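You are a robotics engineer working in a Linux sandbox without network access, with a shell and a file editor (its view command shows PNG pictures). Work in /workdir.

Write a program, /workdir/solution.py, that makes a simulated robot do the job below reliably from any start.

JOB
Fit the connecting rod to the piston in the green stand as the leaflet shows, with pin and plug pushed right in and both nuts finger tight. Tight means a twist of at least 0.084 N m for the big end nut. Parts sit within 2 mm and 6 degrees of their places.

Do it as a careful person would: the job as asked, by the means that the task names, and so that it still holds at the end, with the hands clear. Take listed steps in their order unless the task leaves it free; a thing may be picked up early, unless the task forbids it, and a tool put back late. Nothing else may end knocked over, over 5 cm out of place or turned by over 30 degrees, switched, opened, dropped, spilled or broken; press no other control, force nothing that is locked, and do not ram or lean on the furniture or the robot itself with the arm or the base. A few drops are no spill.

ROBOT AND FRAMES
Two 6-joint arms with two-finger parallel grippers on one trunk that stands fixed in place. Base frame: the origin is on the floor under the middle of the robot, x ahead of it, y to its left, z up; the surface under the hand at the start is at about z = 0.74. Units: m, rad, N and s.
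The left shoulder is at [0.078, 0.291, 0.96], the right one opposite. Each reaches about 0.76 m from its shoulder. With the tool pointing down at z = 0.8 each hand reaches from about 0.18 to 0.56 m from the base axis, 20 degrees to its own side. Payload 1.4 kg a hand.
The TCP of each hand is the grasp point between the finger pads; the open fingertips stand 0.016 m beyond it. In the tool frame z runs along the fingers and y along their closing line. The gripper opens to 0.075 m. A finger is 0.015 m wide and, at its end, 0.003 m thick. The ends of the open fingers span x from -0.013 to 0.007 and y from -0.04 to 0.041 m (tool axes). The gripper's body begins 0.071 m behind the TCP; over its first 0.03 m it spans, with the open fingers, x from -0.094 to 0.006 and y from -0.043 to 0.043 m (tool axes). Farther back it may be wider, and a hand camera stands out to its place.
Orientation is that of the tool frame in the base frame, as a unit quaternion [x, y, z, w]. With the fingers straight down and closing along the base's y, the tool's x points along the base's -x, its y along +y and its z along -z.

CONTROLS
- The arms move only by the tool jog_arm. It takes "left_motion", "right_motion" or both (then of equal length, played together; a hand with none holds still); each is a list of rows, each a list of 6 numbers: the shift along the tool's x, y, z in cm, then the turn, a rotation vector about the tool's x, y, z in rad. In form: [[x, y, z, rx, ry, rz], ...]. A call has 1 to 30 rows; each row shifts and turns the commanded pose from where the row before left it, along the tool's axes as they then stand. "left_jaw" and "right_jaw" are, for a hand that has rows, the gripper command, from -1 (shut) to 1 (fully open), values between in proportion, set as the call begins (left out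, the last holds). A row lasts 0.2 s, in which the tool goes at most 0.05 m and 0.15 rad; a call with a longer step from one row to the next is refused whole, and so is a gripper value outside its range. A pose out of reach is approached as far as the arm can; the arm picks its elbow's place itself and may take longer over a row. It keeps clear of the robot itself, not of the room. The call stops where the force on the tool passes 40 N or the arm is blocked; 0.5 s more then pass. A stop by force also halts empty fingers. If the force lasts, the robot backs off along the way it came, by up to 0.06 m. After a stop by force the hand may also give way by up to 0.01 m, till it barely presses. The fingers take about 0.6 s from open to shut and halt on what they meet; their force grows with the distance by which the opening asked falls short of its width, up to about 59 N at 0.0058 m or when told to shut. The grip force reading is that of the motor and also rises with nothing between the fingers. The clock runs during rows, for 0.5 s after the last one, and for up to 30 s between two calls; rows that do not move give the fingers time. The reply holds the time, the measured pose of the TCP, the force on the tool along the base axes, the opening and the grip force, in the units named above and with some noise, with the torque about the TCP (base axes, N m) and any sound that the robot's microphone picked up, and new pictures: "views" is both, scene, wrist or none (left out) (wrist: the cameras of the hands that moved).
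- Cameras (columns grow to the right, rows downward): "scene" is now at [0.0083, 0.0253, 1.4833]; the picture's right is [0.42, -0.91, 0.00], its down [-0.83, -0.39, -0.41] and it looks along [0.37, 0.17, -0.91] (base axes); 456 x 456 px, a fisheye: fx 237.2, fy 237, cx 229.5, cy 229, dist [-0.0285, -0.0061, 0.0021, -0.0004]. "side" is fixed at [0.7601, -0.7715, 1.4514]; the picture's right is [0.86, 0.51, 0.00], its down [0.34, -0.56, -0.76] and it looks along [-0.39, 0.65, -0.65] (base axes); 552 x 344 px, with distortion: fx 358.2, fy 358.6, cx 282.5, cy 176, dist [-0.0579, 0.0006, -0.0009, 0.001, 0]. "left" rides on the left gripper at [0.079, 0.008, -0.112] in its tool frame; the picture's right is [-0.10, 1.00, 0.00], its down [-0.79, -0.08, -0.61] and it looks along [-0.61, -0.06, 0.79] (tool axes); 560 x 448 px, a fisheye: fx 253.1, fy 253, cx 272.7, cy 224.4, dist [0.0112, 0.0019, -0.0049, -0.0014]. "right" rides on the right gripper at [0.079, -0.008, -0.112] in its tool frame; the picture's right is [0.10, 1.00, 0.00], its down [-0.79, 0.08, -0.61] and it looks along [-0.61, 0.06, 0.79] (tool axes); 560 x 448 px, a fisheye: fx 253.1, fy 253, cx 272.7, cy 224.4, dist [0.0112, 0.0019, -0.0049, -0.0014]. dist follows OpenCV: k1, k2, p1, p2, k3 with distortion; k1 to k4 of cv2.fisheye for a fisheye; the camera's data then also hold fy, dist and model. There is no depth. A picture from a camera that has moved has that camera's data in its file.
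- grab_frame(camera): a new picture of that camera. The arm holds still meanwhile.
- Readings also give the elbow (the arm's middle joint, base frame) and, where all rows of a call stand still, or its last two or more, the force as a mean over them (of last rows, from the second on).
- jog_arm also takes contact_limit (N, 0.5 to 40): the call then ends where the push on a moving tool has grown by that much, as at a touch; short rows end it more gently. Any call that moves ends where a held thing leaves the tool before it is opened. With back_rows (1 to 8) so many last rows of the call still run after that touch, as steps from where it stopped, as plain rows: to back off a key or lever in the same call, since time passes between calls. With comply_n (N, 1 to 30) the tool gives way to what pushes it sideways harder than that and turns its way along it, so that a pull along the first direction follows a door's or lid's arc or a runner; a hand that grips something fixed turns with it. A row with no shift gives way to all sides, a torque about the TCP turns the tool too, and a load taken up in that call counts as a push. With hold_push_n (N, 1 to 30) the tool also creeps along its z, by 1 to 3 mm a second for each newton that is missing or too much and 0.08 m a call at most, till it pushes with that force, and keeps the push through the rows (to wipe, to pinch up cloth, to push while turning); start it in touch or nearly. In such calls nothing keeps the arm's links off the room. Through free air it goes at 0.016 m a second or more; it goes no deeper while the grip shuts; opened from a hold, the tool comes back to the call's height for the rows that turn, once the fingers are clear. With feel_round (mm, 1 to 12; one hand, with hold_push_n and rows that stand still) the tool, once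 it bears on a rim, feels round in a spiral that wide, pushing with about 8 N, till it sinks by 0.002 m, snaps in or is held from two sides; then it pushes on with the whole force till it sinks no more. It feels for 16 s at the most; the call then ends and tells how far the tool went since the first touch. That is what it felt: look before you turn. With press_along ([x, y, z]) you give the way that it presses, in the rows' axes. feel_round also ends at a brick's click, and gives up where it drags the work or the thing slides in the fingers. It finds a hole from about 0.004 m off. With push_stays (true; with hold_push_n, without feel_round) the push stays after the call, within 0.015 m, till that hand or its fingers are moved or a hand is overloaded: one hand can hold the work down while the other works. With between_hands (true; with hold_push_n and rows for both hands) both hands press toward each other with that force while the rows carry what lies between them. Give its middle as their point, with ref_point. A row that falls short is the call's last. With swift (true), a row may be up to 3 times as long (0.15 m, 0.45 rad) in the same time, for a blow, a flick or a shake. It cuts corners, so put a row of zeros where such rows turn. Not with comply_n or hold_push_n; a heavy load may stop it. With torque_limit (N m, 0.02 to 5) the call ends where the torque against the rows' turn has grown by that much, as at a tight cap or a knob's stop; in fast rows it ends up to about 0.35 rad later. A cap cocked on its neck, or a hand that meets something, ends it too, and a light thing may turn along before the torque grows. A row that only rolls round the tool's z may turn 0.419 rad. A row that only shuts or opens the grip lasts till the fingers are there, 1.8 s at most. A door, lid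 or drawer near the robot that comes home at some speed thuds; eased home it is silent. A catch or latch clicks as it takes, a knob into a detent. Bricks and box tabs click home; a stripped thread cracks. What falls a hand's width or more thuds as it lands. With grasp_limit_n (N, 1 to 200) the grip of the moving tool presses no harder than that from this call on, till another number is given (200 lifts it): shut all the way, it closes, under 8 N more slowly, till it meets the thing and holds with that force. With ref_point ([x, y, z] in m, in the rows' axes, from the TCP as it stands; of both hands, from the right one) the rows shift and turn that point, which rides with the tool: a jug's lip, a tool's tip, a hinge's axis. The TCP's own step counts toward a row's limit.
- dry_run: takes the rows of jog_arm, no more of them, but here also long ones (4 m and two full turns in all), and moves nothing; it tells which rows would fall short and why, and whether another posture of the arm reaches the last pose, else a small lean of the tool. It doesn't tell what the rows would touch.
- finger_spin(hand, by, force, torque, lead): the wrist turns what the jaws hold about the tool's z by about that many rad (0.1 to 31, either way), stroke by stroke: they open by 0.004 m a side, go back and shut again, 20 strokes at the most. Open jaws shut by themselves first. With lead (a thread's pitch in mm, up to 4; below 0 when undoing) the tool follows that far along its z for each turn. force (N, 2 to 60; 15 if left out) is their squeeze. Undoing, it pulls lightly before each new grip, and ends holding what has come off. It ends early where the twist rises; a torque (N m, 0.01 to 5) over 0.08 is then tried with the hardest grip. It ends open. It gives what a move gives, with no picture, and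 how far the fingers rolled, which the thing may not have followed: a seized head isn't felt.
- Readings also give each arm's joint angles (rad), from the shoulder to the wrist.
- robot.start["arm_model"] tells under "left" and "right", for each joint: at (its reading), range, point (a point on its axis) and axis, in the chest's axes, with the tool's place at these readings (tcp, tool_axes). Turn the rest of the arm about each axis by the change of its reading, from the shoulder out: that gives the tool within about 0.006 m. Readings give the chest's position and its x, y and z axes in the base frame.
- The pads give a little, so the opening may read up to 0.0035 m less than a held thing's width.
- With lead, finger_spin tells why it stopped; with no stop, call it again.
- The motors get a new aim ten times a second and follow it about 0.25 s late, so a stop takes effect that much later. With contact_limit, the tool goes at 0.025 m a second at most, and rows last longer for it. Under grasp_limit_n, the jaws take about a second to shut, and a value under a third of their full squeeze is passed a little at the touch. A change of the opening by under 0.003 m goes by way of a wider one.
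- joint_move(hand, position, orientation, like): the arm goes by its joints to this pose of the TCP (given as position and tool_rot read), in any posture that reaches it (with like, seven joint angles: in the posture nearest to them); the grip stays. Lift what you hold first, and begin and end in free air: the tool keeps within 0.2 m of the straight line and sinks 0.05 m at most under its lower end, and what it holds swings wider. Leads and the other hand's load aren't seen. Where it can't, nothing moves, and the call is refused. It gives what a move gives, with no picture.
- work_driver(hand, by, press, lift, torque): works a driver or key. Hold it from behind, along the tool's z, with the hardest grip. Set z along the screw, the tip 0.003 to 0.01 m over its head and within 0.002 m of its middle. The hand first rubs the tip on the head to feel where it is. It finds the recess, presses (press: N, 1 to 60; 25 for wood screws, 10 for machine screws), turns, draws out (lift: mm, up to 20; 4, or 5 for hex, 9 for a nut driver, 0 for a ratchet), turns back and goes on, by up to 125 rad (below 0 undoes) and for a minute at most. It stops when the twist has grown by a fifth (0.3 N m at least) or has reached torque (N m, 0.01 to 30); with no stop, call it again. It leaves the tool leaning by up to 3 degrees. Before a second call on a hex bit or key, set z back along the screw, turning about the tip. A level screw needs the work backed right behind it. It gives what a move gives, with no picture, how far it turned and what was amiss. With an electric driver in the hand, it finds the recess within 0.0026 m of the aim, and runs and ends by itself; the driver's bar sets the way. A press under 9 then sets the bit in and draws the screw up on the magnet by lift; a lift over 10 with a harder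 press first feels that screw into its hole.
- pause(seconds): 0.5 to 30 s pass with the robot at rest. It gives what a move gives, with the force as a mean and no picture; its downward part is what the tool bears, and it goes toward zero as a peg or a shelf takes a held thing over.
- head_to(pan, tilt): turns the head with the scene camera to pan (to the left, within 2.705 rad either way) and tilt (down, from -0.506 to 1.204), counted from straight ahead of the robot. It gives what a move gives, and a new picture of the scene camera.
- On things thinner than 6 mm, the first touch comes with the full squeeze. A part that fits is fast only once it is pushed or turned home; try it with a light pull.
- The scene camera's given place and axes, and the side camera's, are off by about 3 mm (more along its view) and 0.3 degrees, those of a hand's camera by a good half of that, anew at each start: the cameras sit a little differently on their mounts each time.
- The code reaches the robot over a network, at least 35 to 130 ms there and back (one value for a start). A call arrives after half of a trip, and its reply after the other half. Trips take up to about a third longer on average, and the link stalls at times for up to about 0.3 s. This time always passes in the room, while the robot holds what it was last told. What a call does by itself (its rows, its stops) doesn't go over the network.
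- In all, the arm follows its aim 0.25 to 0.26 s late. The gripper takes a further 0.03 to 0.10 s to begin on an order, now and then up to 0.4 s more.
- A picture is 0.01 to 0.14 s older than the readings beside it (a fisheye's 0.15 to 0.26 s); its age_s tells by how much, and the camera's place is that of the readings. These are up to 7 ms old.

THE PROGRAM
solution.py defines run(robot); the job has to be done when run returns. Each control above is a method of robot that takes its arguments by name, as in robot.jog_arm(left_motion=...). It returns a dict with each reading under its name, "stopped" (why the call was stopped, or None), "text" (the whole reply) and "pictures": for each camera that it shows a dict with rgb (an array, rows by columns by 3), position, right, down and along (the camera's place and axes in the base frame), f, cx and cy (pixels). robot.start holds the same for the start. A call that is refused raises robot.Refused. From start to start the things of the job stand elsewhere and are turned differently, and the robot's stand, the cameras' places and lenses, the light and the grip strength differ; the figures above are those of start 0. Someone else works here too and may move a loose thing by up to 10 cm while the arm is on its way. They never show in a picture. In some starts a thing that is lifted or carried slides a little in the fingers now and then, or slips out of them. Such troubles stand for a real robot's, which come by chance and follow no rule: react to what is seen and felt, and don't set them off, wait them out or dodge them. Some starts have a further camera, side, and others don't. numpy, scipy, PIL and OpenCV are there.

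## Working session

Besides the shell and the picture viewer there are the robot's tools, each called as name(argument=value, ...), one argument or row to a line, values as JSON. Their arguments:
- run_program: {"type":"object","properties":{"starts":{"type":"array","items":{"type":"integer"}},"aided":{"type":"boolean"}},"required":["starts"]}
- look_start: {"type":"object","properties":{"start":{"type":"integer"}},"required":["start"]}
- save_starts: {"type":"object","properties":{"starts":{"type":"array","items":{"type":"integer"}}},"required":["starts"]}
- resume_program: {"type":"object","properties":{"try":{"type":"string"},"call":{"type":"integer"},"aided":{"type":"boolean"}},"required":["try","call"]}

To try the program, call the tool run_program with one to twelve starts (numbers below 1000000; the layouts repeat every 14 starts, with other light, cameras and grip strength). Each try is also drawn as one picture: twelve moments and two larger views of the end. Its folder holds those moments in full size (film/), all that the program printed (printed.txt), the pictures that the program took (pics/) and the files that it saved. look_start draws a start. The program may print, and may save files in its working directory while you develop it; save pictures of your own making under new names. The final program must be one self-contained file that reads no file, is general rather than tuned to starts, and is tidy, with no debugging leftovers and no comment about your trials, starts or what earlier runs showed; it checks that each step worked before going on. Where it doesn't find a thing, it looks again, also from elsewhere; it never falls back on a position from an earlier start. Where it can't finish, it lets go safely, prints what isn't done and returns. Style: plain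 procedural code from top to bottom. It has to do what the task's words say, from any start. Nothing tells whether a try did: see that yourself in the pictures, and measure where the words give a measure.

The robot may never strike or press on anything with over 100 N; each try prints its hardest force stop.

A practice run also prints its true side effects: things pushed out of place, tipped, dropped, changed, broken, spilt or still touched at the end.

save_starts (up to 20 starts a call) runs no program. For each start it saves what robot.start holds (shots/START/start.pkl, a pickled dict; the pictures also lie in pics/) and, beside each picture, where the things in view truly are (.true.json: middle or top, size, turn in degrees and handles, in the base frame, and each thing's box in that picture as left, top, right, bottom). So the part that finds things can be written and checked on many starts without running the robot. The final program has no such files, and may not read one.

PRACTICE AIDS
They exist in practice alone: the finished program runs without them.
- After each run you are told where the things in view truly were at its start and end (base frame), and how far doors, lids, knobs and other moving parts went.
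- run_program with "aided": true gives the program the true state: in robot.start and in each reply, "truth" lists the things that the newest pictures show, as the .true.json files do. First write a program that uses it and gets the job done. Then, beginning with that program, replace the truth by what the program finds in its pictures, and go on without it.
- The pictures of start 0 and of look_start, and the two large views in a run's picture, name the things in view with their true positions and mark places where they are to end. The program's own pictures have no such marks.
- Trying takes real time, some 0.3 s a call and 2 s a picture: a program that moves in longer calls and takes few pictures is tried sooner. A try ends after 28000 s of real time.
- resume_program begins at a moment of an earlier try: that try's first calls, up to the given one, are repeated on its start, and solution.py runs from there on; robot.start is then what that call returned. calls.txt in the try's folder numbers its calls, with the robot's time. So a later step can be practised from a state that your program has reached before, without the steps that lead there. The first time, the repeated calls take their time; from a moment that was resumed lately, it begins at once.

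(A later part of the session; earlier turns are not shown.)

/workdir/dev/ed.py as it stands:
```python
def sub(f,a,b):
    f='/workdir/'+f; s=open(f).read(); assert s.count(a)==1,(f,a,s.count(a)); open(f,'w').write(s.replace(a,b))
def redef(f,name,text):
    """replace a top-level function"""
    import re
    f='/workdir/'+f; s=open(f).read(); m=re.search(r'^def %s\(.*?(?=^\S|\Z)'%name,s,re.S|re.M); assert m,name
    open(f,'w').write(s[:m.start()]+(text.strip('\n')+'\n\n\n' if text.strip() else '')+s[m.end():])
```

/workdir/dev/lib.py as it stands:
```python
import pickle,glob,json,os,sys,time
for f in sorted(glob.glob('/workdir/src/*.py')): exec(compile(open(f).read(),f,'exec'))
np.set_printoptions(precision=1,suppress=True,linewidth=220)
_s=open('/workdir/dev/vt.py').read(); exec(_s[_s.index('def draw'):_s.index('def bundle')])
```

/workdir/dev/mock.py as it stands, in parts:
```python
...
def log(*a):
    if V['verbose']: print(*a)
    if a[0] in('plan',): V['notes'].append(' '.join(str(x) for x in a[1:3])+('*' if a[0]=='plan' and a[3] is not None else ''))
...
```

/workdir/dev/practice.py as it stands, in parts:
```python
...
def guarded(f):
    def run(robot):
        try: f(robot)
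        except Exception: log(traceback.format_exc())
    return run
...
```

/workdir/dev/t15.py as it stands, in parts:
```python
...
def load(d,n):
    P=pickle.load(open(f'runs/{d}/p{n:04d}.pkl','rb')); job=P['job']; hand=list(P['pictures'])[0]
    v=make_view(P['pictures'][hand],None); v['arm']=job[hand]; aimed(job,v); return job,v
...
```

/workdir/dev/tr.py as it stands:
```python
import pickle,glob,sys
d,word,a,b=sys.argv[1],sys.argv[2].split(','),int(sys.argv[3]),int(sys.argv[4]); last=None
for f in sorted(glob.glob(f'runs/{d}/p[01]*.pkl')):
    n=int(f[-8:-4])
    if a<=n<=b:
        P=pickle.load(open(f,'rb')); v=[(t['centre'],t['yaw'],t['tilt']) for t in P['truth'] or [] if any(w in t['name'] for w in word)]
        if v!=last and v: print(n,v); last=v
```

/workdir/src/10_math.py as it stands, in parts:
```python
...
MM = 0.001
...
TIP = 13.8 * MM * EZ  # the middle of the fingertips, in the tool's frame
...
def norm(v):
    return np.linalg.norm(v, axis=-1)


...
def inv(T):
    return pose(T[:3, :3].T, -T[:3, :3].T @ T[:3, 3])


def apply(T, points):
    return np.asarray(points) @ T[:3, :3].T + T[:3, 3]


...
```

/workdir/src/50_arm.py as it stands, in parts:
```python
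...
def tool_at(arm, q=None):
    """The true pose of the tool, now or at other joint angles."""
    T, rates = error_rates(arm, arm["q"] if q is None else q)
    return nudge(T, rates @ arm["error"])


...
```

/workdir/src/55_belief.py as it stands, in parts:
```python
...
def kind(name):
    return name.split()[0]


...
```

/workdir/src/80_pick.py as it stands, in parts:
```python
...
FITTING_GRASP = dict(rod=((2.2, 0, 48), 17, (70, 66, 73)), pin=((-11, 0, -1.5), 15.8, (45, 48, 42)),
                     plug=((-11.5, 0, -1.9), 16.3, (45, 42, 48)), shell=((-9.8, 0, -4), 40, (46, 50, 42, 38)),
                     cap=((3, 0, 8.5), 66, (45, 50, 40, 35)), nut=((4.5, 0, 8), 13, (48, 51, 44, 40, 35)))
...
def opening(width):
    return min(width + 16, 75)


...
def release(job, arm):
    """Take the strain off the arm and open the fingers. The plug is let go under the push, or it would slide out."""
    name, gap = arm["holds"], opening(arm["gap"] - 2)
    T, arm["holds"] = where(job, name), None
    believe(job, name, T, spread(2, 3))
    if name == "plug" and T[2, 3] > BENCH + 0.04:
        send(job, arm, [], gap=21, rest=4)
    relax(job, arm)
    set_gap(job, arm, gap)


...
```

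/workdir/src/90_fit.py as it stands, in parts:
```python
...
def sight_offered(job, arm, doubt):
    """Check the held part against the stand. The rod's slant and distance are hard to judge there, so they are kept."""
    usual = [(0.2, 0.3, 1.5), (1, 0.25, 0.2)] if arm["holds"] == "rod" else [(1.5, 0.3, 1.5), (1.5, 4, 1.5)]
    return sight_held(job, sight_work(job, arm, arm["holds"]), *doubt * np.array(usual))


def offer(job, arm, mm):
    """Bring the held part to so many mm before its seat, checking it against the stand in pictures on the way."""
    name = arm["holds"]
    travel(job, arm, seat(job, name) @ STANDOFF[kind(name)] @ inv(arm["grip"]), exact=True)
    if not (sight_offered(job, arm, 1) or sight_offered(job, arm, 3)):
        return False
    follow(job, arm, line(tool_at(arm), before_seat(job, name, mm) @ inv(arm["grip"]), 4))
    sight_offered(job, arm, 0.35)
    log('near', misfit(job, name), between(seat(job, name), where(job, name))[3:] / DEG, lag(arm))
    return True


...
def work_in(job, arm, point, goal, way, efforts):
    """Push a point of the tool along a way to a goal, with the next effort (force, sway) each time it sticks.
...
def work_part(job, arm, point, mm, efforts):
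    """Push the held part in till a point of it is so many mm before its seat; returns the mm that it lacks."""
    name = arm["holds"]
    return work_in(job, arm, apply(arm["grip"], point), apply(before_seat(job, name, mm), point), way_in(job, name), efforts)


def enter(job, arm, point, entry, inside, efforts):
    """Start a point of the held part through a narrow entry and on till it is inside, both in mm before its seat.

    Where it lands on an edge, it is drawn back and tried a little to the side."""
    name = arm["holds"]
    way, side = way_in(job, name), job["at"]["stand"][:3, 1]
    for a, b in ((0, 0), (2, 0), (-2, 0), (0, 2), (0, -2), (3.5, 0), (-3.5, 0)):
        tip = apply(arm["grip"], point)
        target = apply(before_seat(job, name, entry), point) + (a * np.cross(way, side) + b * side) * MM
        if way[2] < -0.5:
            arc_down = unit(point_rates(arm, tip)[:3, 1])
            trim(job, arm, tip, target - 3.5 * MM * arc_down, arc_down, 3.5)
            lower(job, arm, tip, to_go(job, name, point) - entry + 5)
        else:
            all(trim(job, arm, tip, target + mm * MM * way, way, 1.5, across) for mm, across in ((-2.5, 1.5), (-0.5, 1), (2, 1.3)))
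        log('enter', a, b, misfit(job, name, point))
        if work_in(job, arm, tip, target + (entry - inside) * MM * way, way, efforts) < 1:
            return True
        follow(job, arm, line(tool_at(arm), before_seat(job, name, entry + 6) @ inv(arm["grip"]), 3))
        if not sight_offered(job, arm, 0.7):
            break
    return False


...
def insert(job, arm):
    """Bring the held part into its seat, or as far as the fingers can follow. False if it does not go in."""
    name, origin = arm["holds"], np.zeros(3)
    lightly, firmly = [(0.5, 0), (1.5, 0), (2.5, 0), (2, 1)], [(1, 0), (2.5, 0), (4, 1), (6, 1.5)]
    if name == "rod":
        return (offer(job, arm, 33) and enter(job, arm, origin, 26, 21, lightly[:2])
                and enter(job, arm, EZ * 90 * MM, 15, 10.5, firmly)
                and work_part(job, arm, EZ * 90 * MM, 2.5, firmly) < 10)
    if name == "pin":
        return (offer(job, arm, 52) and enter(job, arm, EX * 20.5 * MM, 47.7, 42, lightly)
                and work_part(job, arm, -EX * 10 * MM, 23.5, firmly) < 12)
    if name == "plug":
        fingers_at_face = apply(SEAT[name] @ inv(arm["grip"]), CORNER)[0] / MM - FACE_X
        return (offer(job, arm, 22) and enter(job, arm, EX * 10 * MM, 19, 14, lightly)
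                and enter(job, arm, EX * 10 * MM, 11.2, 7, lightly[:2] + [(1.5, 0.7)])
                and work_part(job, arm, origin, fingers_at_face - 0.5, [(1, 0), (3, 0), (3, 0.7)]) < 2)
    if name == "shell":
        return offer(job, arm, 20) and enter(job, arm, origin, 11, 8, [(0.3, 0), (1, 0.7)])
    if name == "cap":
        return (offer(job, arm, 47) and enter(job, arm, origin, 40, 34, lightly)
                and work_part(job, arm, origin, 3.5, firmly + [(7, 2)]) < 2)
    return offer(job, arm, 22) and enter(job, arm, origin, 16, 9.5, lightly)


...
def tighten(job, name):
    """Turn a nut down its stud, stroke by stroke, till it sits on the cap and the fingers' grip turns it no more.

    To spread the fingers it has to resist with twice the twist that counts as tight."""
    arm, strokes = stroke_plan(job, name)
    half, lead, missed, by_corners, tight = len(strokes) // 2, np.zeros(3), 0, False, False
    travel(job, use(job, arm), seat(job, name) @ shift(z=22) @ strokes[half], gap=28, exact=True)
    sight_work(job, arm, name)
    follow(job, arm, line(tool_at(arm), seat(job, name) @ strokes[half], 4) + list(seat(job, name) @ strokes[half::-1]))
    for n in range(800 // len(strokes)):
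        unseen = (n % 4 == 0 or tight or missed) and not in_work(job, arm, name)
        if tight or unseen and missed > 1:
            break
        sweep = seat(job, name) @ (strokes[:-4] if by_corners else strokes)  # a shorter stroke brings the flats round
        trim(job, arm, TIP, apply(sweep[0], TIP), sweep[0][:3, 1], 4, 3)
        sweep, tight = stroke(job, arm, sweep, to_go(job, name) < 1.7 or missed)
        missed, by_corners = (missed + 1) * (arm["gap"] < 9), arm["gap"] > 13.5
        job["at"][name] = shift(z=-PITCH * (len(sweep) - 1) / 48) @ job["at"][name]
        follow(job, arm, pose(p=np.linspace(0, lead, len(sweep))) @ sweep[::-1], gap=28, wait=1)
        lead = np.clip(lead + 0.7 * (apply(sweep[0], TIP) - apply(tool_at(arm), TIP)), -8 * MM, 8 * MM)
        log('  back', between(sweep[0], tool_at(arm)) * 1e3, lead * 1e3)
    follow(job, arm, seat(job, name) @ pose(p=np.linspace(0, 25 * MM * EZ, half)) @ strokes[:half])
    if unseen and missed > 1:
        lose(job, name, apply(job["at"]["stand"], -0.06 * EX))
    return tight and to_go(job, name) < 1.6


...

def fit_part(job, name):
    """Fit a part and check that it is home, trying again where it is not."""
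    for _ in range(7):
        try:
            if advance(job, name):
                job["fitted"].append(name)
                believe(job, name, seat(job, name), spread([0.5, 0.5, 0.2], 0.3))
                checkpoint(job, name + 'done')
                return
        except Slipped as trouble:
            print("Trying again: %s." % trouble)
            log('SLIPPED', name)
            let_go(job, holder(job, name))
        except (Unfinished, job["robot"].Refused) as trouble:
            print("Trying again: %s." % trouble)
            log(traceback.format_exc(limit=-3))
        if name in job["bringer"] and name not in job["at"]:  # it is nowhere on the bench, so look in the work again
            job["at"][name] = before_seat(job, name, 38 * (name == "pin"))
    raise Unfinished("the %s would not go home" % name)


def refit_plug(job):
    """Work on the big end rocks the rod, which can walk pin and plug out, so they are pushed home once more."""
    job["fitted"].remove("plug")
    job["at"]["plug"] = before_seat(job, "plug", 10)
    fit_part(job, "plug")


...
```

View /workdir/v/a.png

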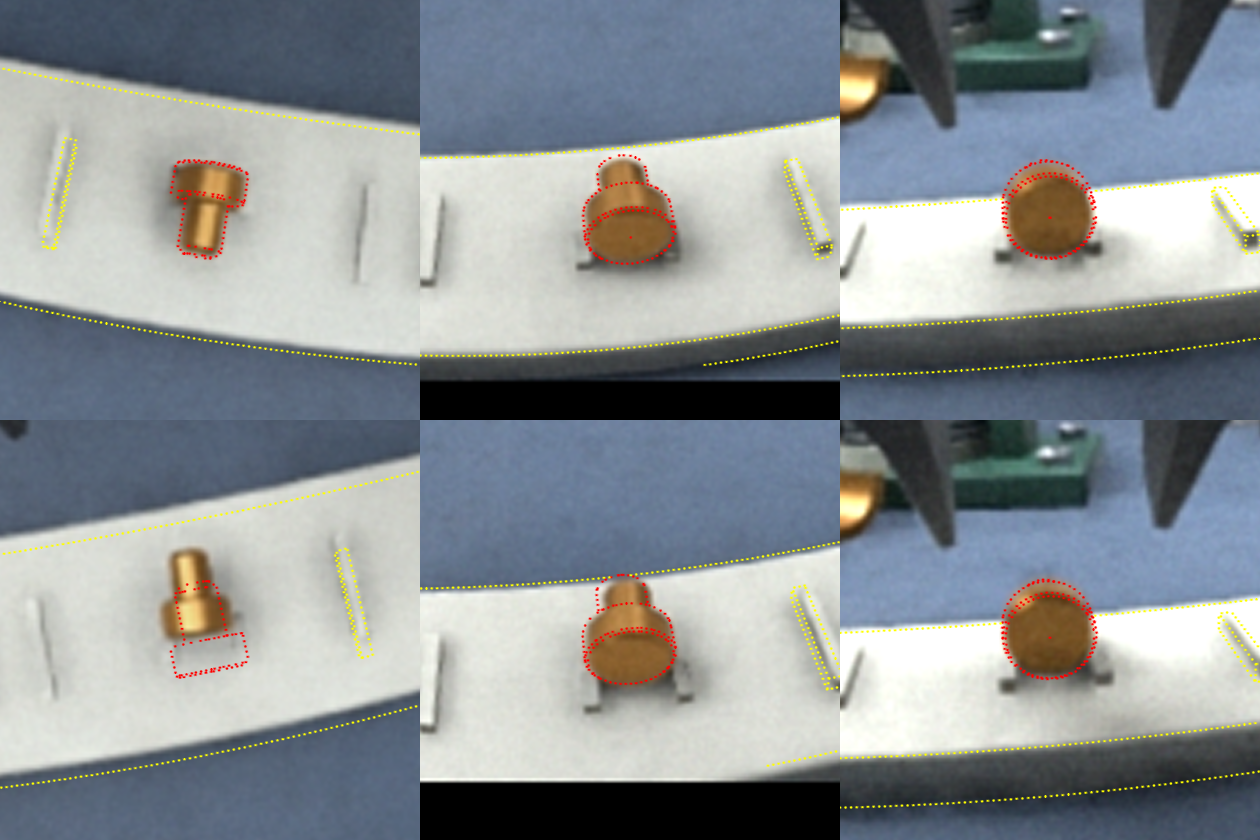

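```bash
cd /workdir; cat > dev/depth.py <<'EOF'
exec(open('/workdir/dev/lib.py').read())
out={}
for d in sys.argv[1:]:
    k=0;last=None
    for f in sorted(glob.glob(f'runs/{d}/p0*.pkl')):
        P=pickle.load(open(f,'rb')); job=P['job']; hand=list(P['pictures'])[0]
        if hand=='scene': continue
        arm=job[hand]; name=arm['holds']
        k=k+1 if name==last else 0; last=name
        if name and k==2:
            out.setdefault(kind(name),[]).append(np.r_[apply(inv(arm['grip']),TIP)*1e3-FITTING_GRASP[kind(name)][0], int(d.split('start')[1])])
np.set_printoptions(precision=1,suppress=True,linewidth=220)
for k,v in out.items():
    v=np.array(v); print(k,'mean',v[:,:3].mean(0),'sd',v[:,:3].std(0)); print('   x',v[:,0]); print('   z',v[:,2])
EOF
python3 dev/depth.py $(cd runs; ls -d 034_* 040_*)
```

```text
rod mean [-1.4  0.  -1.3] sd [0.7 0.2 1.1]
   x [-1.9 -1.2 -1.9 -2.  -1.1 -1.8 -1.3 -2.6 -1.6 -1.4 -1.8  1.2 -2.1 -0.7 -1.5 -1.1 -1.4 -2.2 -1.6 -0.5 -1.5 -1.5 -1.3 -1.1]
   z [-0.9 -2.1 -1.4  0.5 -1.9 -1.1 -2.7 -0.  -0.9 -2.6 -1.2  0.3 -3.   0.1 -1.9 -2.2 -1.1 -0.4 -2.2 -1.9 -1.6 -1.3  0.7 -3.4]
pin mean [-0.5 -0.   0.3] sd [0.7 0.3 0.9]
   x [-0.3 -0.7  0.5 -0.9 -0.1 -1.3 -0.1 -1.5 -1.  -1.3  0.7 -0.8 -1.5  0.4 -0.8 -0.5 -1.9  0.   0.2  0.9  0.1 -0.1 -0.1 -1.1 -0.1 -0.9]
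   z [ 1.8  0.2 -0.   1.1 -0.2 -0.4  0.2  1.4  2.  -0.2  1.9  1.4  0.9  0.8 -0.7 -1.1 -0.8 -1.2  0.6  0.3  0.9 -0.4 -1.   0.2 -0.6 -0.1]
plug mean [0.1 0.  0.1] sd [0.5 0.3 0.6]
   x [ 0.3  0.5 -0.4  0.5 -0.7 -0.1  0.3  1.4 -0.8  0.3  0.7 -0.2  0.  -0.5  1.  -0.1  0.1 -0.3  0.8 -0.5 -0.6  0.5  0.3  0.6  0.3]
   z [ 0.1 -0.5  0.2  0.9 -0.4  0.2 -0.4  1.1 -0.4 -0.9 -0.2  0.  -0.4  0.3  0.4  0.3 -0.2  1.2  0.2  0.4 -0.4  1.  -0.1 -0.5  1.7]
shell mean [0.8 0.  0.1] sd [0.7 0.1 1.3]
   x [-0.1  0.5 -0.1  1.1  1.5  0.2  1.5  0.2  0.2  0.9  2.   1.2  0.9  0.9  0.1  1.7 -0.5  1.7  2.3  0.9  1.1  0.3  0.2  0.4]
   z [ 1.  -0.6 -0.5 -1.3  0.3  1.1  0.2 -1.1 -0.7 -0.1  0.   1.4 -0.8  0.8 -0.2  0.   0.1 -0.2 -0.3  0.3 -2.1 -0.8  0.1  4.7]
cap mean [ 1.  -0.1 -0.3] sd [1.  0.1 1. ]
   x [ 1.4 -0.5 -0.   2.7  1.3  0.4  2.2  2.1  0.3  1.   1.2  0.1  0.2  1.1  0.2  0.   2.  -0.3 -0.3  1.   3.5  2.1  1.1]
   z [-2.7  0.3 -0.  -0.8  1.  -0.9 -0.3 -0.3 -0.2 -1.8  1.3 -1.5  0.5 -0.4 -0.4 -0.3  1.7 -0.8 -0.4 -1.3  0.3 -0.3 -0.3]
nut mean [ 0.3 -0.1 -0. ] sd [1.  0.2 1.3]
   x [-0.7  1.6 -0.9  1.8 -0.2 -1.1 -0.2  0.9  2.3 -0.8  0.7  0.5  0.6  0.1  0.4  3.1  0.4 -1.2  1.2  1.3  0.2  0.4  0.7  0.7 -0.5  0.7  0.  -0.9 -1.5  0.6 -0.2  1.3  0.  -0.2 -0.1  0.2  0.8 -0.5  1.3 -0.6  0.5 -0.7]
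   z [ 0.1  1.  -0.5 -0.3 -0.3 -0.8  0.3  0.2  2.2 -1.  -1.4 -0.  -0.4 -0.3  1.8  5.4 -0.4 -1.3  0.  -0.2 -1.2 -0.7 -1.2 -1.3  0.2 -0.3 -1.2 -0.4 -0.  -0.8 -0.9  1.1 -0.6  1.1 -0.6  1.1  0.4  3.  -0.6 -1.2 -0.8 -0.3]
```

```bash
cd /workdir; sed -n '/CHECKPOINT nut 1done/,/strokes/p' runs/040_start121/log.txt | cut -c1-150; python3 dev/tr.py 040_start121 nut 430 462; awk '$1>=436 && $1<=461' runs/040_start121/trace.txt; python3 dev/pv.py 040_start121 436 438 448 456 names=nut_2,cap,rod zoom=cap m=45 size=560x460 cols=2  >/dev/null
```

```text
[418 912s 1358s] CHECKPOINT nut 1done
[421 923s 1371s] recognise nut 2 1 0.73827535
[421 923s 1371s]   fit ['nut'] 0.72 [ 0.  -0.1  0.3 -0.4 -0.3  1.3]
[421 923s 1371s] plan nut 2 right 0.8 None 0.7536958402355338
[423 928s 1378s]   fit ['nut'] 0.73 [ 0.1  0.4 -0.2 -0.  -0.  -2.5]
[426 931s 1383s]   fit ['nut'] 0.75 [-0.7  0.7  0.2  0.2  0.9 -1. ]
[429 936s 1387s]   trim True 2 [ 0.6 -0.7  0.3]
[430 937s 1388s]   trim True 0 [ 0.5 -0.6  0.4]
[431 939s 1391s]   shut 12.1 [-0.3 -1.  -0.2]
[432 942s 1394s] grasp nut 2 right 12.1 [0.3 0.  0.2 0.  0.  0. ]
[433 942s 1396s]   fit ['nut'] 0.68 [-0.3  0.2 -0.5 -4.2 10.6  1.9]
[433 942s 1396s] CHECKPOINT nut 2
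[436 948s 1405s]   fit ['stand'] 0.68 [-1.8 -0.  -0.8 -1.2  2.8  2. ]
[436 948s 1405s]   fit ['nut'] 0.68 [ 0.2  0.2 -0.1  4.   2.   1.8]
[438 950s 1410s]   fit ['stand'] 0.59 [-0.6 -1.3 -1.8 -3.6  2.6 -1.2]
[438 950s 1410s]   fit ['stand'] 0.69 [-0.3 -1.1 -3.9 -1.7  0.7 -1.7]
[438 950s 1410s]   fit ['nut'] 0.64 [ 0.   0.  -0.  -0.5  0.2 -0.1]
[438 950s 1410s] near [ 0.6  1.8 20.8] [0.1 0.2 0.3] lag [ -1.1 -12.4  -4.1   1.5   3.4   0.4]
[441 953s 1417s]   trim True 3 [0.6 0.4 1. ]
[442 955s 1420s] enter 0 0 [ 1.2 -0.3 20.9]
[443 957s 1424s]   work 0.5 0 [ 3.7  2.4 10.9]
[444 958s 1428s]   work 1.5 0 [ 4.6  2.5 10.4]
[445 960s 1432s]   work 2.5 0 [ 4.6  2.3 10.1]
[446 964s 1439s]   work 2 1 [ 2.9  0.4 10. ]
[448 966s 1444s]   fit ['stand'] 0.68 [ 0.4 -1.   0.5 -0.1 -0.  -1.2]
[448 966s 1444s]   fit ['nut'] 0.66 [-0.1 -0.   0.1 -3.8  6.3 -0.6]
[449 967s 1445s]   trim True 1 [ 0.  -0.5  2. ]
[450 968s 1448s] enter 2 0 [ 2.1 -1.1 17.7]
[451 970s 1451s]   work 0.5 0 [5.  3.4 8. ]
[452 972s 1455s]   work 1.5 0 [4.5 4.  8.2]
[453 974s 1458s]   work 2.5 0 [2.3 7.5 8.2]
[454 977s 1465s]   work 2 1 [1.3 3.5 8.1]
[456 979s 1470s]   fit ['stand'] 0.67 [-1.8  1.3 -0.3  0.5  2.   2.9]
[456 979s 1470s]   fit ['nut'] 0.65 [ 0.   0.  -0.1  1.1 -0.1  0.3]
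[458 981s 1473s]   trim True 2 [0.5 0.2 1.9]
[459 983s 1475s] enter -2 0 [-1.   0.7  9. ]
[462 989s 1482s] strokes left 120 50 0.20697648529697632
433 [([0.569, 0.126, 0.921], -76.0, 0), ([0.521, -0.161, 0.775], -56.0, 1)]
436 [([0.569, 0.126, 0.921], -76.0, 0), ([0.569, 0.079, 0.956], -54.0, 0)]
438 [([0.57, 0.126, 0.921], -76.0, 0), ([0.569, 0.077, 0.937], -54.0, 0)]
448 [([0.57, 0.126, 0.921], -76.0, 0), ([0.568, 0.074, 0.94], -54.0, 1)]
456 [([0.57, 0.126, 0.921], -76.0, 0), ([0.57, 0.074, 0.944], -54.0, 1)]
437 j7 r tip 1.5 -21.7 201.6 | dq 1 -11 90 -71 13 2 | e -1 -12 -4 1 3 0 | g 12.1 28 | F 3 2 2
439 j2 r tip 1.7 -19.3 205.2 | dq 4 5 -8 -0 4 2 | e -2 25 5 1 15 -2 | g 12.1 28 | F -2 -1 1
440 j2 r tip 2.9 -22.3 204.5 | dq -1 2 -4 7 16 -2 | e 0 -3 1 21 19 2 | g 12.1 27 | F -2 -0 -1
441 j2 r tip 3.3 -23.3 204.7 | dq -1 -1 1 1 3 0 | e 0 -1 -3 24 18 -0 | g 12.1 27 | F -2 -2 0
442 j5 r tip 3.7 -23.5 205.2 | dq -1 0 -1 -0 0 -0 | e 0 40 -1 0 -0 0 | g 12.1 27 | F -4 -3 2
443 j6 r tip 6.4 -21.7 205.0 | dq -1 -7 26 -39 0 2 | e 1 -9 28 -0 0 -1 | g 12.1 28 | F 2 1 2
444 j6 r tip 7.6 -22.2 205.0 | dq -3 -23 56 -55 -0 -2 | e 2 -8 27 20 0 2 | g 12.1 27 | F 4 3 4
445 j6 r tip 7.1 -22.1 204.8 | dq -2 -32 74 -70 -0 -0 | e 2 21 16 67 1 1 | g 12.1 27 | F 3 2 6
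446 j14 r tip 4.6 -23.4 204.4 | dq 0 -26 52 -38 5 11 | e 1 10 14 70 -2 -8 | g 12.1 28 | F 2 1 4
447 j6 r tip 1.4 -26.1 205.9 | dq -7 69 -186 198 -27 -15 | e 2 0 -11 -6 4 4 | g 12.1 28 | F -2 -1 -0
449 j2 r tip 4.1 -23.2 205.7 | dq 1 4 -1 -19 6 -1 | e -1 28 -2 -17 16 1 | g 12.1 27 | F -1 -2 -0
450 j6 r tip 4.3 -22.6 201.9 | dq 3 6 1 -4 3 1 | e -1 37 -3 4 -2 -1 | g 12.1 27 | F -4 -2 1
451 j6 r tip 8.8 -19.6 201.8 | dq 1 0 17 -43 2 -0 | e -1 -2 29 6 -2 0 | g 12.1 28 | F 2 2 3
452 j6 r tip 8.1 -18.9 202.2 | dq 2 -23 53 -48 -1 -0 | e -1 -17 39 8 1 1 | g 12.1 28 | F 3 2 3
453 j6 r tip 6.7 -17.0 202.3 | dq 5 -25 59 -57 1 0 | e -4 6 35 50 -2 -1 | g 12.1 28 | F 3 2 5
454 j14 r tip 5.2 -20.3 202.1 | dq -6 -23 46 -29 -6 2 | e -3 -4 28 53 -6 -10 | g 12.1 28 | F 4 3 3
455 j6 r tip 1.2 -23.2 207.8 | dq -0 51 -161 180 -1 -0 | e -1 -2 -3 -6 1 1 | g 12.1 27 | F -0 -1 -0
457 j2 r tip -1.6 -23.9 204.0 | dq 1 2 2 13 -17 -2 | e -0 31 -4 14 -12 2 | g 12.1 27 | F -2 -1 0
458 j2 r tip 0.8 -22.9 205.6 | dq 3 0 0 -13 12 0 | e -2 32 -3 -14 8 -0 | g 12.1 28 | F -1 -2 1
459 j6 r tip 1.1 -23.3 193.2 | dq 0 18 7 -8 -0 1 | e -0 32 -9 8 0 -1 | g 12.1 27 | F -2 -3 1
460 j2 r tip 1.5 -24.3 193.5 | dq -1 4 -12 12 -0 -0 | e 1 -6 9 -11 0 0 | g 12.1 27 | F -4 -4 -2
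461 j6 r tip 2.7 -24.1 196.5 | dq -2 -1 -7 1 -0 0 | e 1 -1 4 -1 0 -0 | g 26.4 0 | F 1 1 1
```

View /workdir/v/a.png

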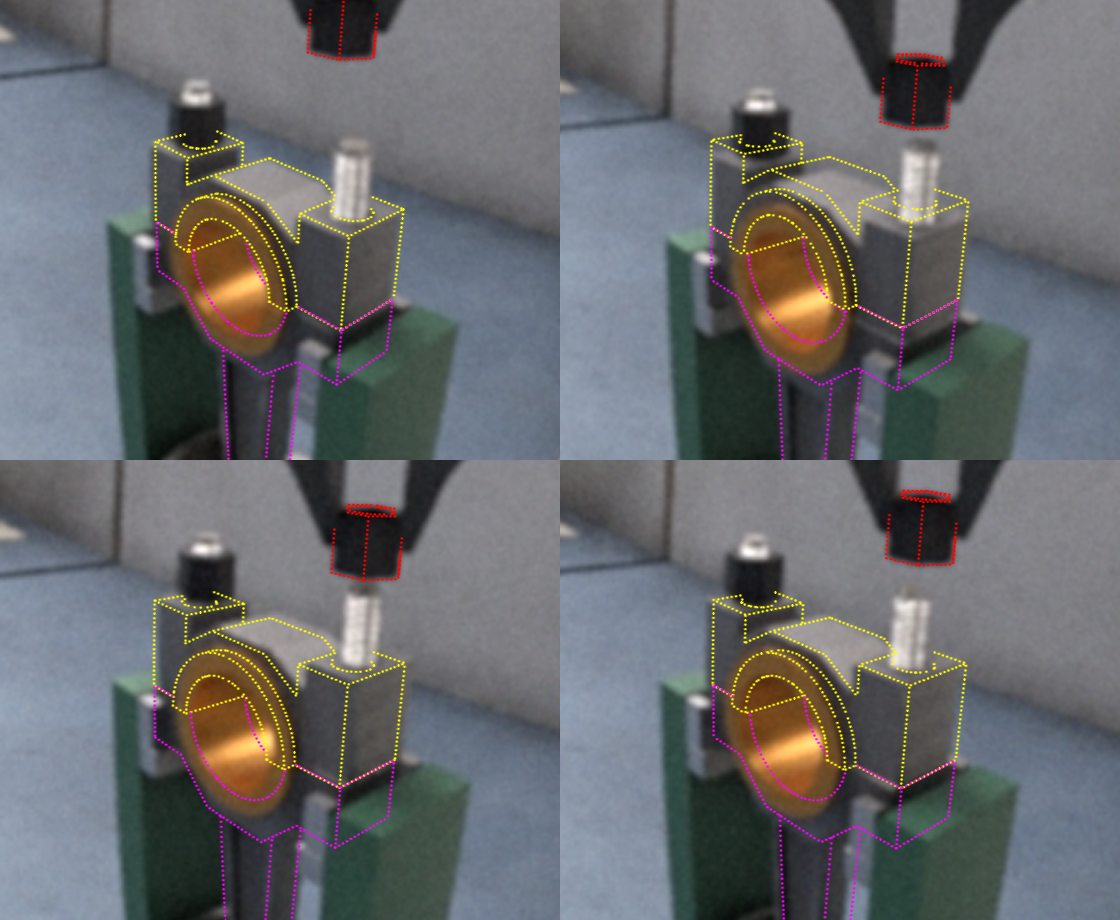

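```bash
cd /workdir; cat > /tmp/e.py <<'EOF'
exec(open('dev/ed.py').read())
F='src/90_fit.py'
sub(F,'''    sight_offered(job, arm, 0.35)
''','''    if not sight_offered(job, arm, 0.35):
        sight_offered(job, arm, 1.5)
''')
sub(F,'''        if work_in(job, arm, tip, target + (entry - inside) * MM * way, way, efforts) < 1:
            return True
''','''        goal = target + (entry - inside) * MM * way
        if work_in(job, arm, tip, goal, way, efforts) < 1 and norm(np.cross(apply(tool_at(arm), tip) - goal, way)) < 7 * MM:
            return True
''')
sub(F,'''    return offer(job, arm, 22) and enter(job, arm, origin, 16, 9.5, lightly)
''','''    return (offer(job, arm, 24) and enter(job, arm, origin, 16, 11, lightly)
            and work_part(job, arm, origin, 9.5, lightly[:1]) < 4)
''')
sub(F,'''arm["gap"] > 13.5
''','''arm["gap"] > 13.5 and not by_corners
''')
sub(F,'''            fit_part(job, name)
        refit_plug(job)
''','''            fit_part(job, name)
            if kind(name) == "nut":
                refit_plug(job)
''')
sub(F,'''"""Work on the big end rocks the rod, which can walk pin and plug out, so they are pushed home once more."""''',
'''"""Turning a nut rocks the rod, which can walk pin and plug out, so they are pushed home once more."""''')
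sub('src/80_pick.py','''    name, gap = arm["holds"], opening(arm["gap"] - 2)
''','''    name = arm["holds"]
    gap = arm["gap"] + (7 if name == "shell" else 14)  # beside the shell, the stand's guides leave little room
''')
EOF
python3 /tmp/e.py
cat > dev/x11.py <<'EOF'
_refit = refit_plug
def refit_plug(job):
    if 'nut 2' in job['fitted']:
        log('RECHECK'); log('RECHECK', tighten(job, 'nut 1'))
    _refit(job)
run = guarded(run)
EOF
dev/build.sh dev/practice.py dev/x11.py; python3 dev/mock.py 0 10 2>&1 | tail -8; cat src/20_mesh.py src/30_shapes.py
```

```text
2092 solution.py
0 4s 164 367.0 ['rod right 1.7*', 'rod left 0.4', 'pin right 0.6', 'plug right 0.4', 'shell left 0.4', 'cap left 0.9', 'nut 1 right 0.7', 'nut 2 right 0.6']
10 4s 162 338.0 ['rod right 1.3', 'pin right 0.7', 'plug right 0.4', 'shell right 0.6', 'cap left 2.7*', 'cap right 1.0', 'nut 1 right 0.7', 'nut 2 right 0.6']
# ---------------------------------------------------------------- meshes

def loft(rings, paint, closed=False):
    """A solid whose skin runs through a row of equal polygons (mm): its triangles and its edges."""
    rings = np.asarray(rings, float) * MM
    n, m = rings.shape[:2]
    corners = rings.reshape(-1, 3)
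    faces = [[i * m + j, i * m + (j + 1) % m, (i + 1) % n * m + (j + 1) % m, (i + 1) % n * m + j]
             for i in range(n if closed else n - 1) for j in range(m)]
    if not closed:
        faces += [list(range(m))[::-1], list(range((n - 1) * m, n * m))]
    owner = np.array([k for k, f in enumerate(faces) for _ in f[2:]])
    tri = corners[[[f[0], f[i], f[i + 1]] for f in faces for i in range(1, len(f) - 1)]]
    area = np.cross(tri[:, 1] - tri[:, 0], tri[:, 2] - tri[:, 0]) * np.sign(np.linalg.det(tri).sum())
    normal = np.zeros((len(faces), 3))
    np.add.at(normal, owner, area / MM ** 2)
    normal = unit(normal)
    sides = {}
    for k, f in enumerate(faces):
        for a, b in zip(f, f[1:] + f[:1]):
            sides.setdefault((min(a, b), max(a, b)), []).append(k)
    return dict(tri=tri, normal=normal[owner], sign=np.sign((area * normal[owner]).sum(1)),
                tri_paint=np.full(len(tri), paint), edge=corners[list(sides)],
                flanks=normal[list(sides.values())], paint=np.full(len(sides), paint))


def join(*solids):
    return {key: np.concatenate([s[key] for s in solids]) for key in solids[0]}


def placed(solid, T):
    return dict(solid, tri=apply(T, solid["tri"]), edge=apply(T, solid["edge"]),
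                normal=solid["normal"] @ T[:3, :3].T, flanks=solid["flanks"] @ T[:3, :3].T)


def plate(outline, x0, x1, paint):
    """An outline in y and z, drawn out along x."""
    return loft([[(x, y, z) for y, z in outline] for x in (x0, x1)], paint)


def cuboid(x, y, z, paint):
    return plate([(y[0], z[0]), (y[1], z[0]), (y[1], z[1]), (y[0], z[1])], *x, paint)


def round_z(profile, paint, at=(0, 0), n=24):
    """A profile in radius and z, turned about an upright axis."""
    return loft([[(at[0] + r * np.cos(a), at[1] + r * np.sin(a), z) for r, z in profile]
                 for a in np.arange(n) * 2 * np.pi / n], paint, closed=True)


def round_x(profile, paint, half=0):
    """A profile in radius and x, turned about x: all round, or its upper (1) or lower (-1) half."""
    angles = np.linspace(0, half * np.pi, 17) if half else np.arange(24) * np.pi / 12
    return loft([[(x, r * np.cos(a), r * np.sin(a)) for r, x in profile] for a in angles], paint, closed=not half)


def tube(inner, outer, start, end):
    return [(inner, start), (outer, start), (outer, end), (inner, end)]


def hexagon(flats, z0, z1, paint, at=(0, 0), phase=0.0):
    r = flats / np.sqrt(3)
    return loft([[(at[0] + r * np.cos(a), at[1] + r * np.sin(a), z) for a in phase + np.arange(6) * np.pi / 3]
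                 for z in (z0, z1)], paint)


def mirrored(half):
    return half + [(-y, z) for y, z in half[::-1]]


# ---------------------------------------------------------------- the things of the job, in mm
# Each has the axes of the stand when it is fitted: x the way the pin goes in, y from post to post, z up.

BORE_Z, JOINT_Z, CAP_TOP, STUD_Y, FACE_X, PITCH = 45.4, 151.4, 175.3, 26.15, -27.2, 1.25
LEAFLET_LEAN = shift(z=5) @ turn(EY * 30.3 * DEG)


def arc(radius, z, side):
    return [(-radius * np.cos(a), z + side * radius * np.sin(a)) for a in np.linspace(0, np.pi, 17)]


def stand_mesh():
    pieces = [cuboid((-42.16, 42.16), (-72, 72), (0, 13), GREEN), round_z(tube(29.1, 32.93, 13, 23), CREAM, n=40)]
    pocket = mirrored([(16.1, 127.2), (16.1, 148.42), (12.7, 148.42), (10.16, 144.2), (10.16, 135.5)])
    for side in (1, -1):
        pieces.append(cuboid((-16.17, 16.17), (side * 33.7, side * 47.43), (13, 148.42), GREEN))
        pieces.append(loft([[(x, side * y, z) for x, z in pocket] for y in (27.5, 33.7)], STEEL))
        pieces += [hexagon(10.08, 13, 19.4, STEEL, (x, side * 60.53)) for x in (-29.23, 29.23)]
    return join(*pieces)


def piston_mesh():
    def wall(radius, side):
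        start = np.arcsin(13.08 / radius)
        return [(radius * np.cos(a), side * radius * np.sin(a)) for a in np.linspace(start, np.pi - start, 18)]

    crown = [(np.clip(30.12 * np.cos(a), FACE_X, -FACE_X), 30.12 * np.sin(a)) for a in np.arange(48) * np.pi / 24]
    pieces = [loft([[(x, y, z) for x, y in crown] for z in (14, 55.7)], STEEL),
              placed(round_x(tube(0.01, 9.11, FACE_X - 0.02, FACE_X + 1), STEEL), shift(z=BORE_Z))]
    for side in (1, -1):
        skirt = wall(30.12, side) + wall(26.17, side)[::-1]
        pieces.append(loft([[(x, y, z) for x, y in skirt] for z in (55.6, 67.77)], STEEL))
        pieces.append(plate(mirrored([(12.9, 55.5), (9.13, 58.6)]), side * 10.37, side * 27.17, STEEL))
    solid = join(*pieces)
    solid["paint"][(np.abs(solid["edge"][..., 2] / MM - 55.6) < 0.2).all(1)] = UNSEEN
    return solid


def rod_mesh():
    big_end = mirrored([(33, 106), (33, 90.3), (21.2, 90.3), (10.15, 79.6)]) + arc(17.23, 106, -1)
    eye = [(8.7, -8.7), (11.4, -8.7), (12.1, -8), (12.1, 8), (11.4, 8.7), (8.7, 8.7)]
    stud = [(0.01, 106), (3.8, 106), (3.8, 145), (2.8, 146), (0.01, 146)]
    return join(plate(big_end, -9.1, 9.1, STEEL), plate(mirrored([(6.28, 9), (9.74, 79.61)]), -5.1, 5.1, STEEL),
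                round_x(eye, STEEL), *[round_z(stud, UNSEEN, (0, y), 12) for y in (-STUD_Y, STUD_Y)])


def shell_mesh(half=-1, flange=10.2):
    side = [(14.55, 12.55), (20, 12.55), (20, flange), (16.9, flange)]
    return round_x([(r, -x) for r, x in side] + side[::-1], COPPER, half)


def cap_mesh():
    outline = mirrored([(33, 0), (33, 23.8), (19.34, 23.8), (19.34, 16.5), (9.1, 22.8)]) + arc(16.5, 0, 1)
    holes = [round_z(tube(0.01, 4.56, 22.8, 23.81), STEEL, (0, y), 16) for y in (-STUD_Y, STUD_Y)]
    return join(plate(outline, -9.33, 9.33, STEEL), shell_mesh(1, 9.33), *holes)


def hand_mesh(gap):
    sections = [(13.84, 6.25, -6.37, 3.02), (-15, 8.31, -27.39, 6.15), (-45, 8.57, -45.38, 18.28),
                (-60, 9.55, -75.78, 23.23)]
    fingers = [loft([[(x, side * (gap / 2 + y), z) for x, y in ((a, 0), (a, thick), (b, 0.6 * thick), (b, 0))]
                     for z, a, b, thick in sections], BLACK) for side in (1, -1)]
    return join(*fingers, cuboid((-94, 2), (-46, 46), (-80, -63), UNSEEN))


MESH = dict(
    stand=stand_mesh(), piston=piston_mesh(), rod=rod_mesh(), shell=shell_mesh(), cap=cap_mesh(),
    pin=round_x([(5.4, -20.5), (7.05, -20.5), (7.9, -19.65), (7.9, 19.65), (7.05, 20.5), (5.4, 20.5)], STEEL),
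    plug=round_x([(0.01, -10), (7.7, -10), (8.15, -9.5), (8.15, -3), (4.73, -3), (4.73, 8.5), (3.3, 10), (0.01, 10)],
                 COPPER),
    nut=join(hexagon(13.2, 0, 12.5, BLACK), round_z(tube(0.01, 4.85, 11.5, 12.51), BLACK, n=16)),
    block=join(cuboid((-27.5, 27.5), (-72, 72), (0, 9), CREAM),
               *[cuboid((-12.9, 12.9), (y - 1.3, y + 1.3), (9, 12.4), CREAM) for y in (-30.9, -59.7)]),
    leaflet=join(placed(cuboid((0, 3), (-211, 211), (0, 302), CREAM), LEAFLET_LEAN),
                 cuboid((0, 193), (-211, 211), (0, 3), UNSEEN)))

BOXES = dict(
    stand=[((-43, -72, 0), (43, 72, 20)), ((-16.5, 27.5, 0), (16.5, 47.5, 148.5)),
           ((-16.5, -47.5, 0), (16.5, -27.5, 148.5))],
    piston=[((-27.5, -30, 0), (27.5, 30, 68))],
    rod=[((-9, -12, -12), (9, 12, 82)), ((-9.5, -33, 84), (9.5, 33, 106)), ((-4, -30, 106), (4, 30, 146))],
    shell=[((-12.5, -20, -20), (12.5, 20, 0))], cap=[((-12.5, -33, 0), (12.5, 33, 24))],
    pin=[((-20.5, -8, -8), (20.5, 8, 8))], plug=[((-10, -8, -8), (10, 8, 8))],
    nut=[((-7.5, -6.5, 0), (7.5, 6.5, 12.5))], block=[((-28, -73, 0), (28, 73, 10))])
```

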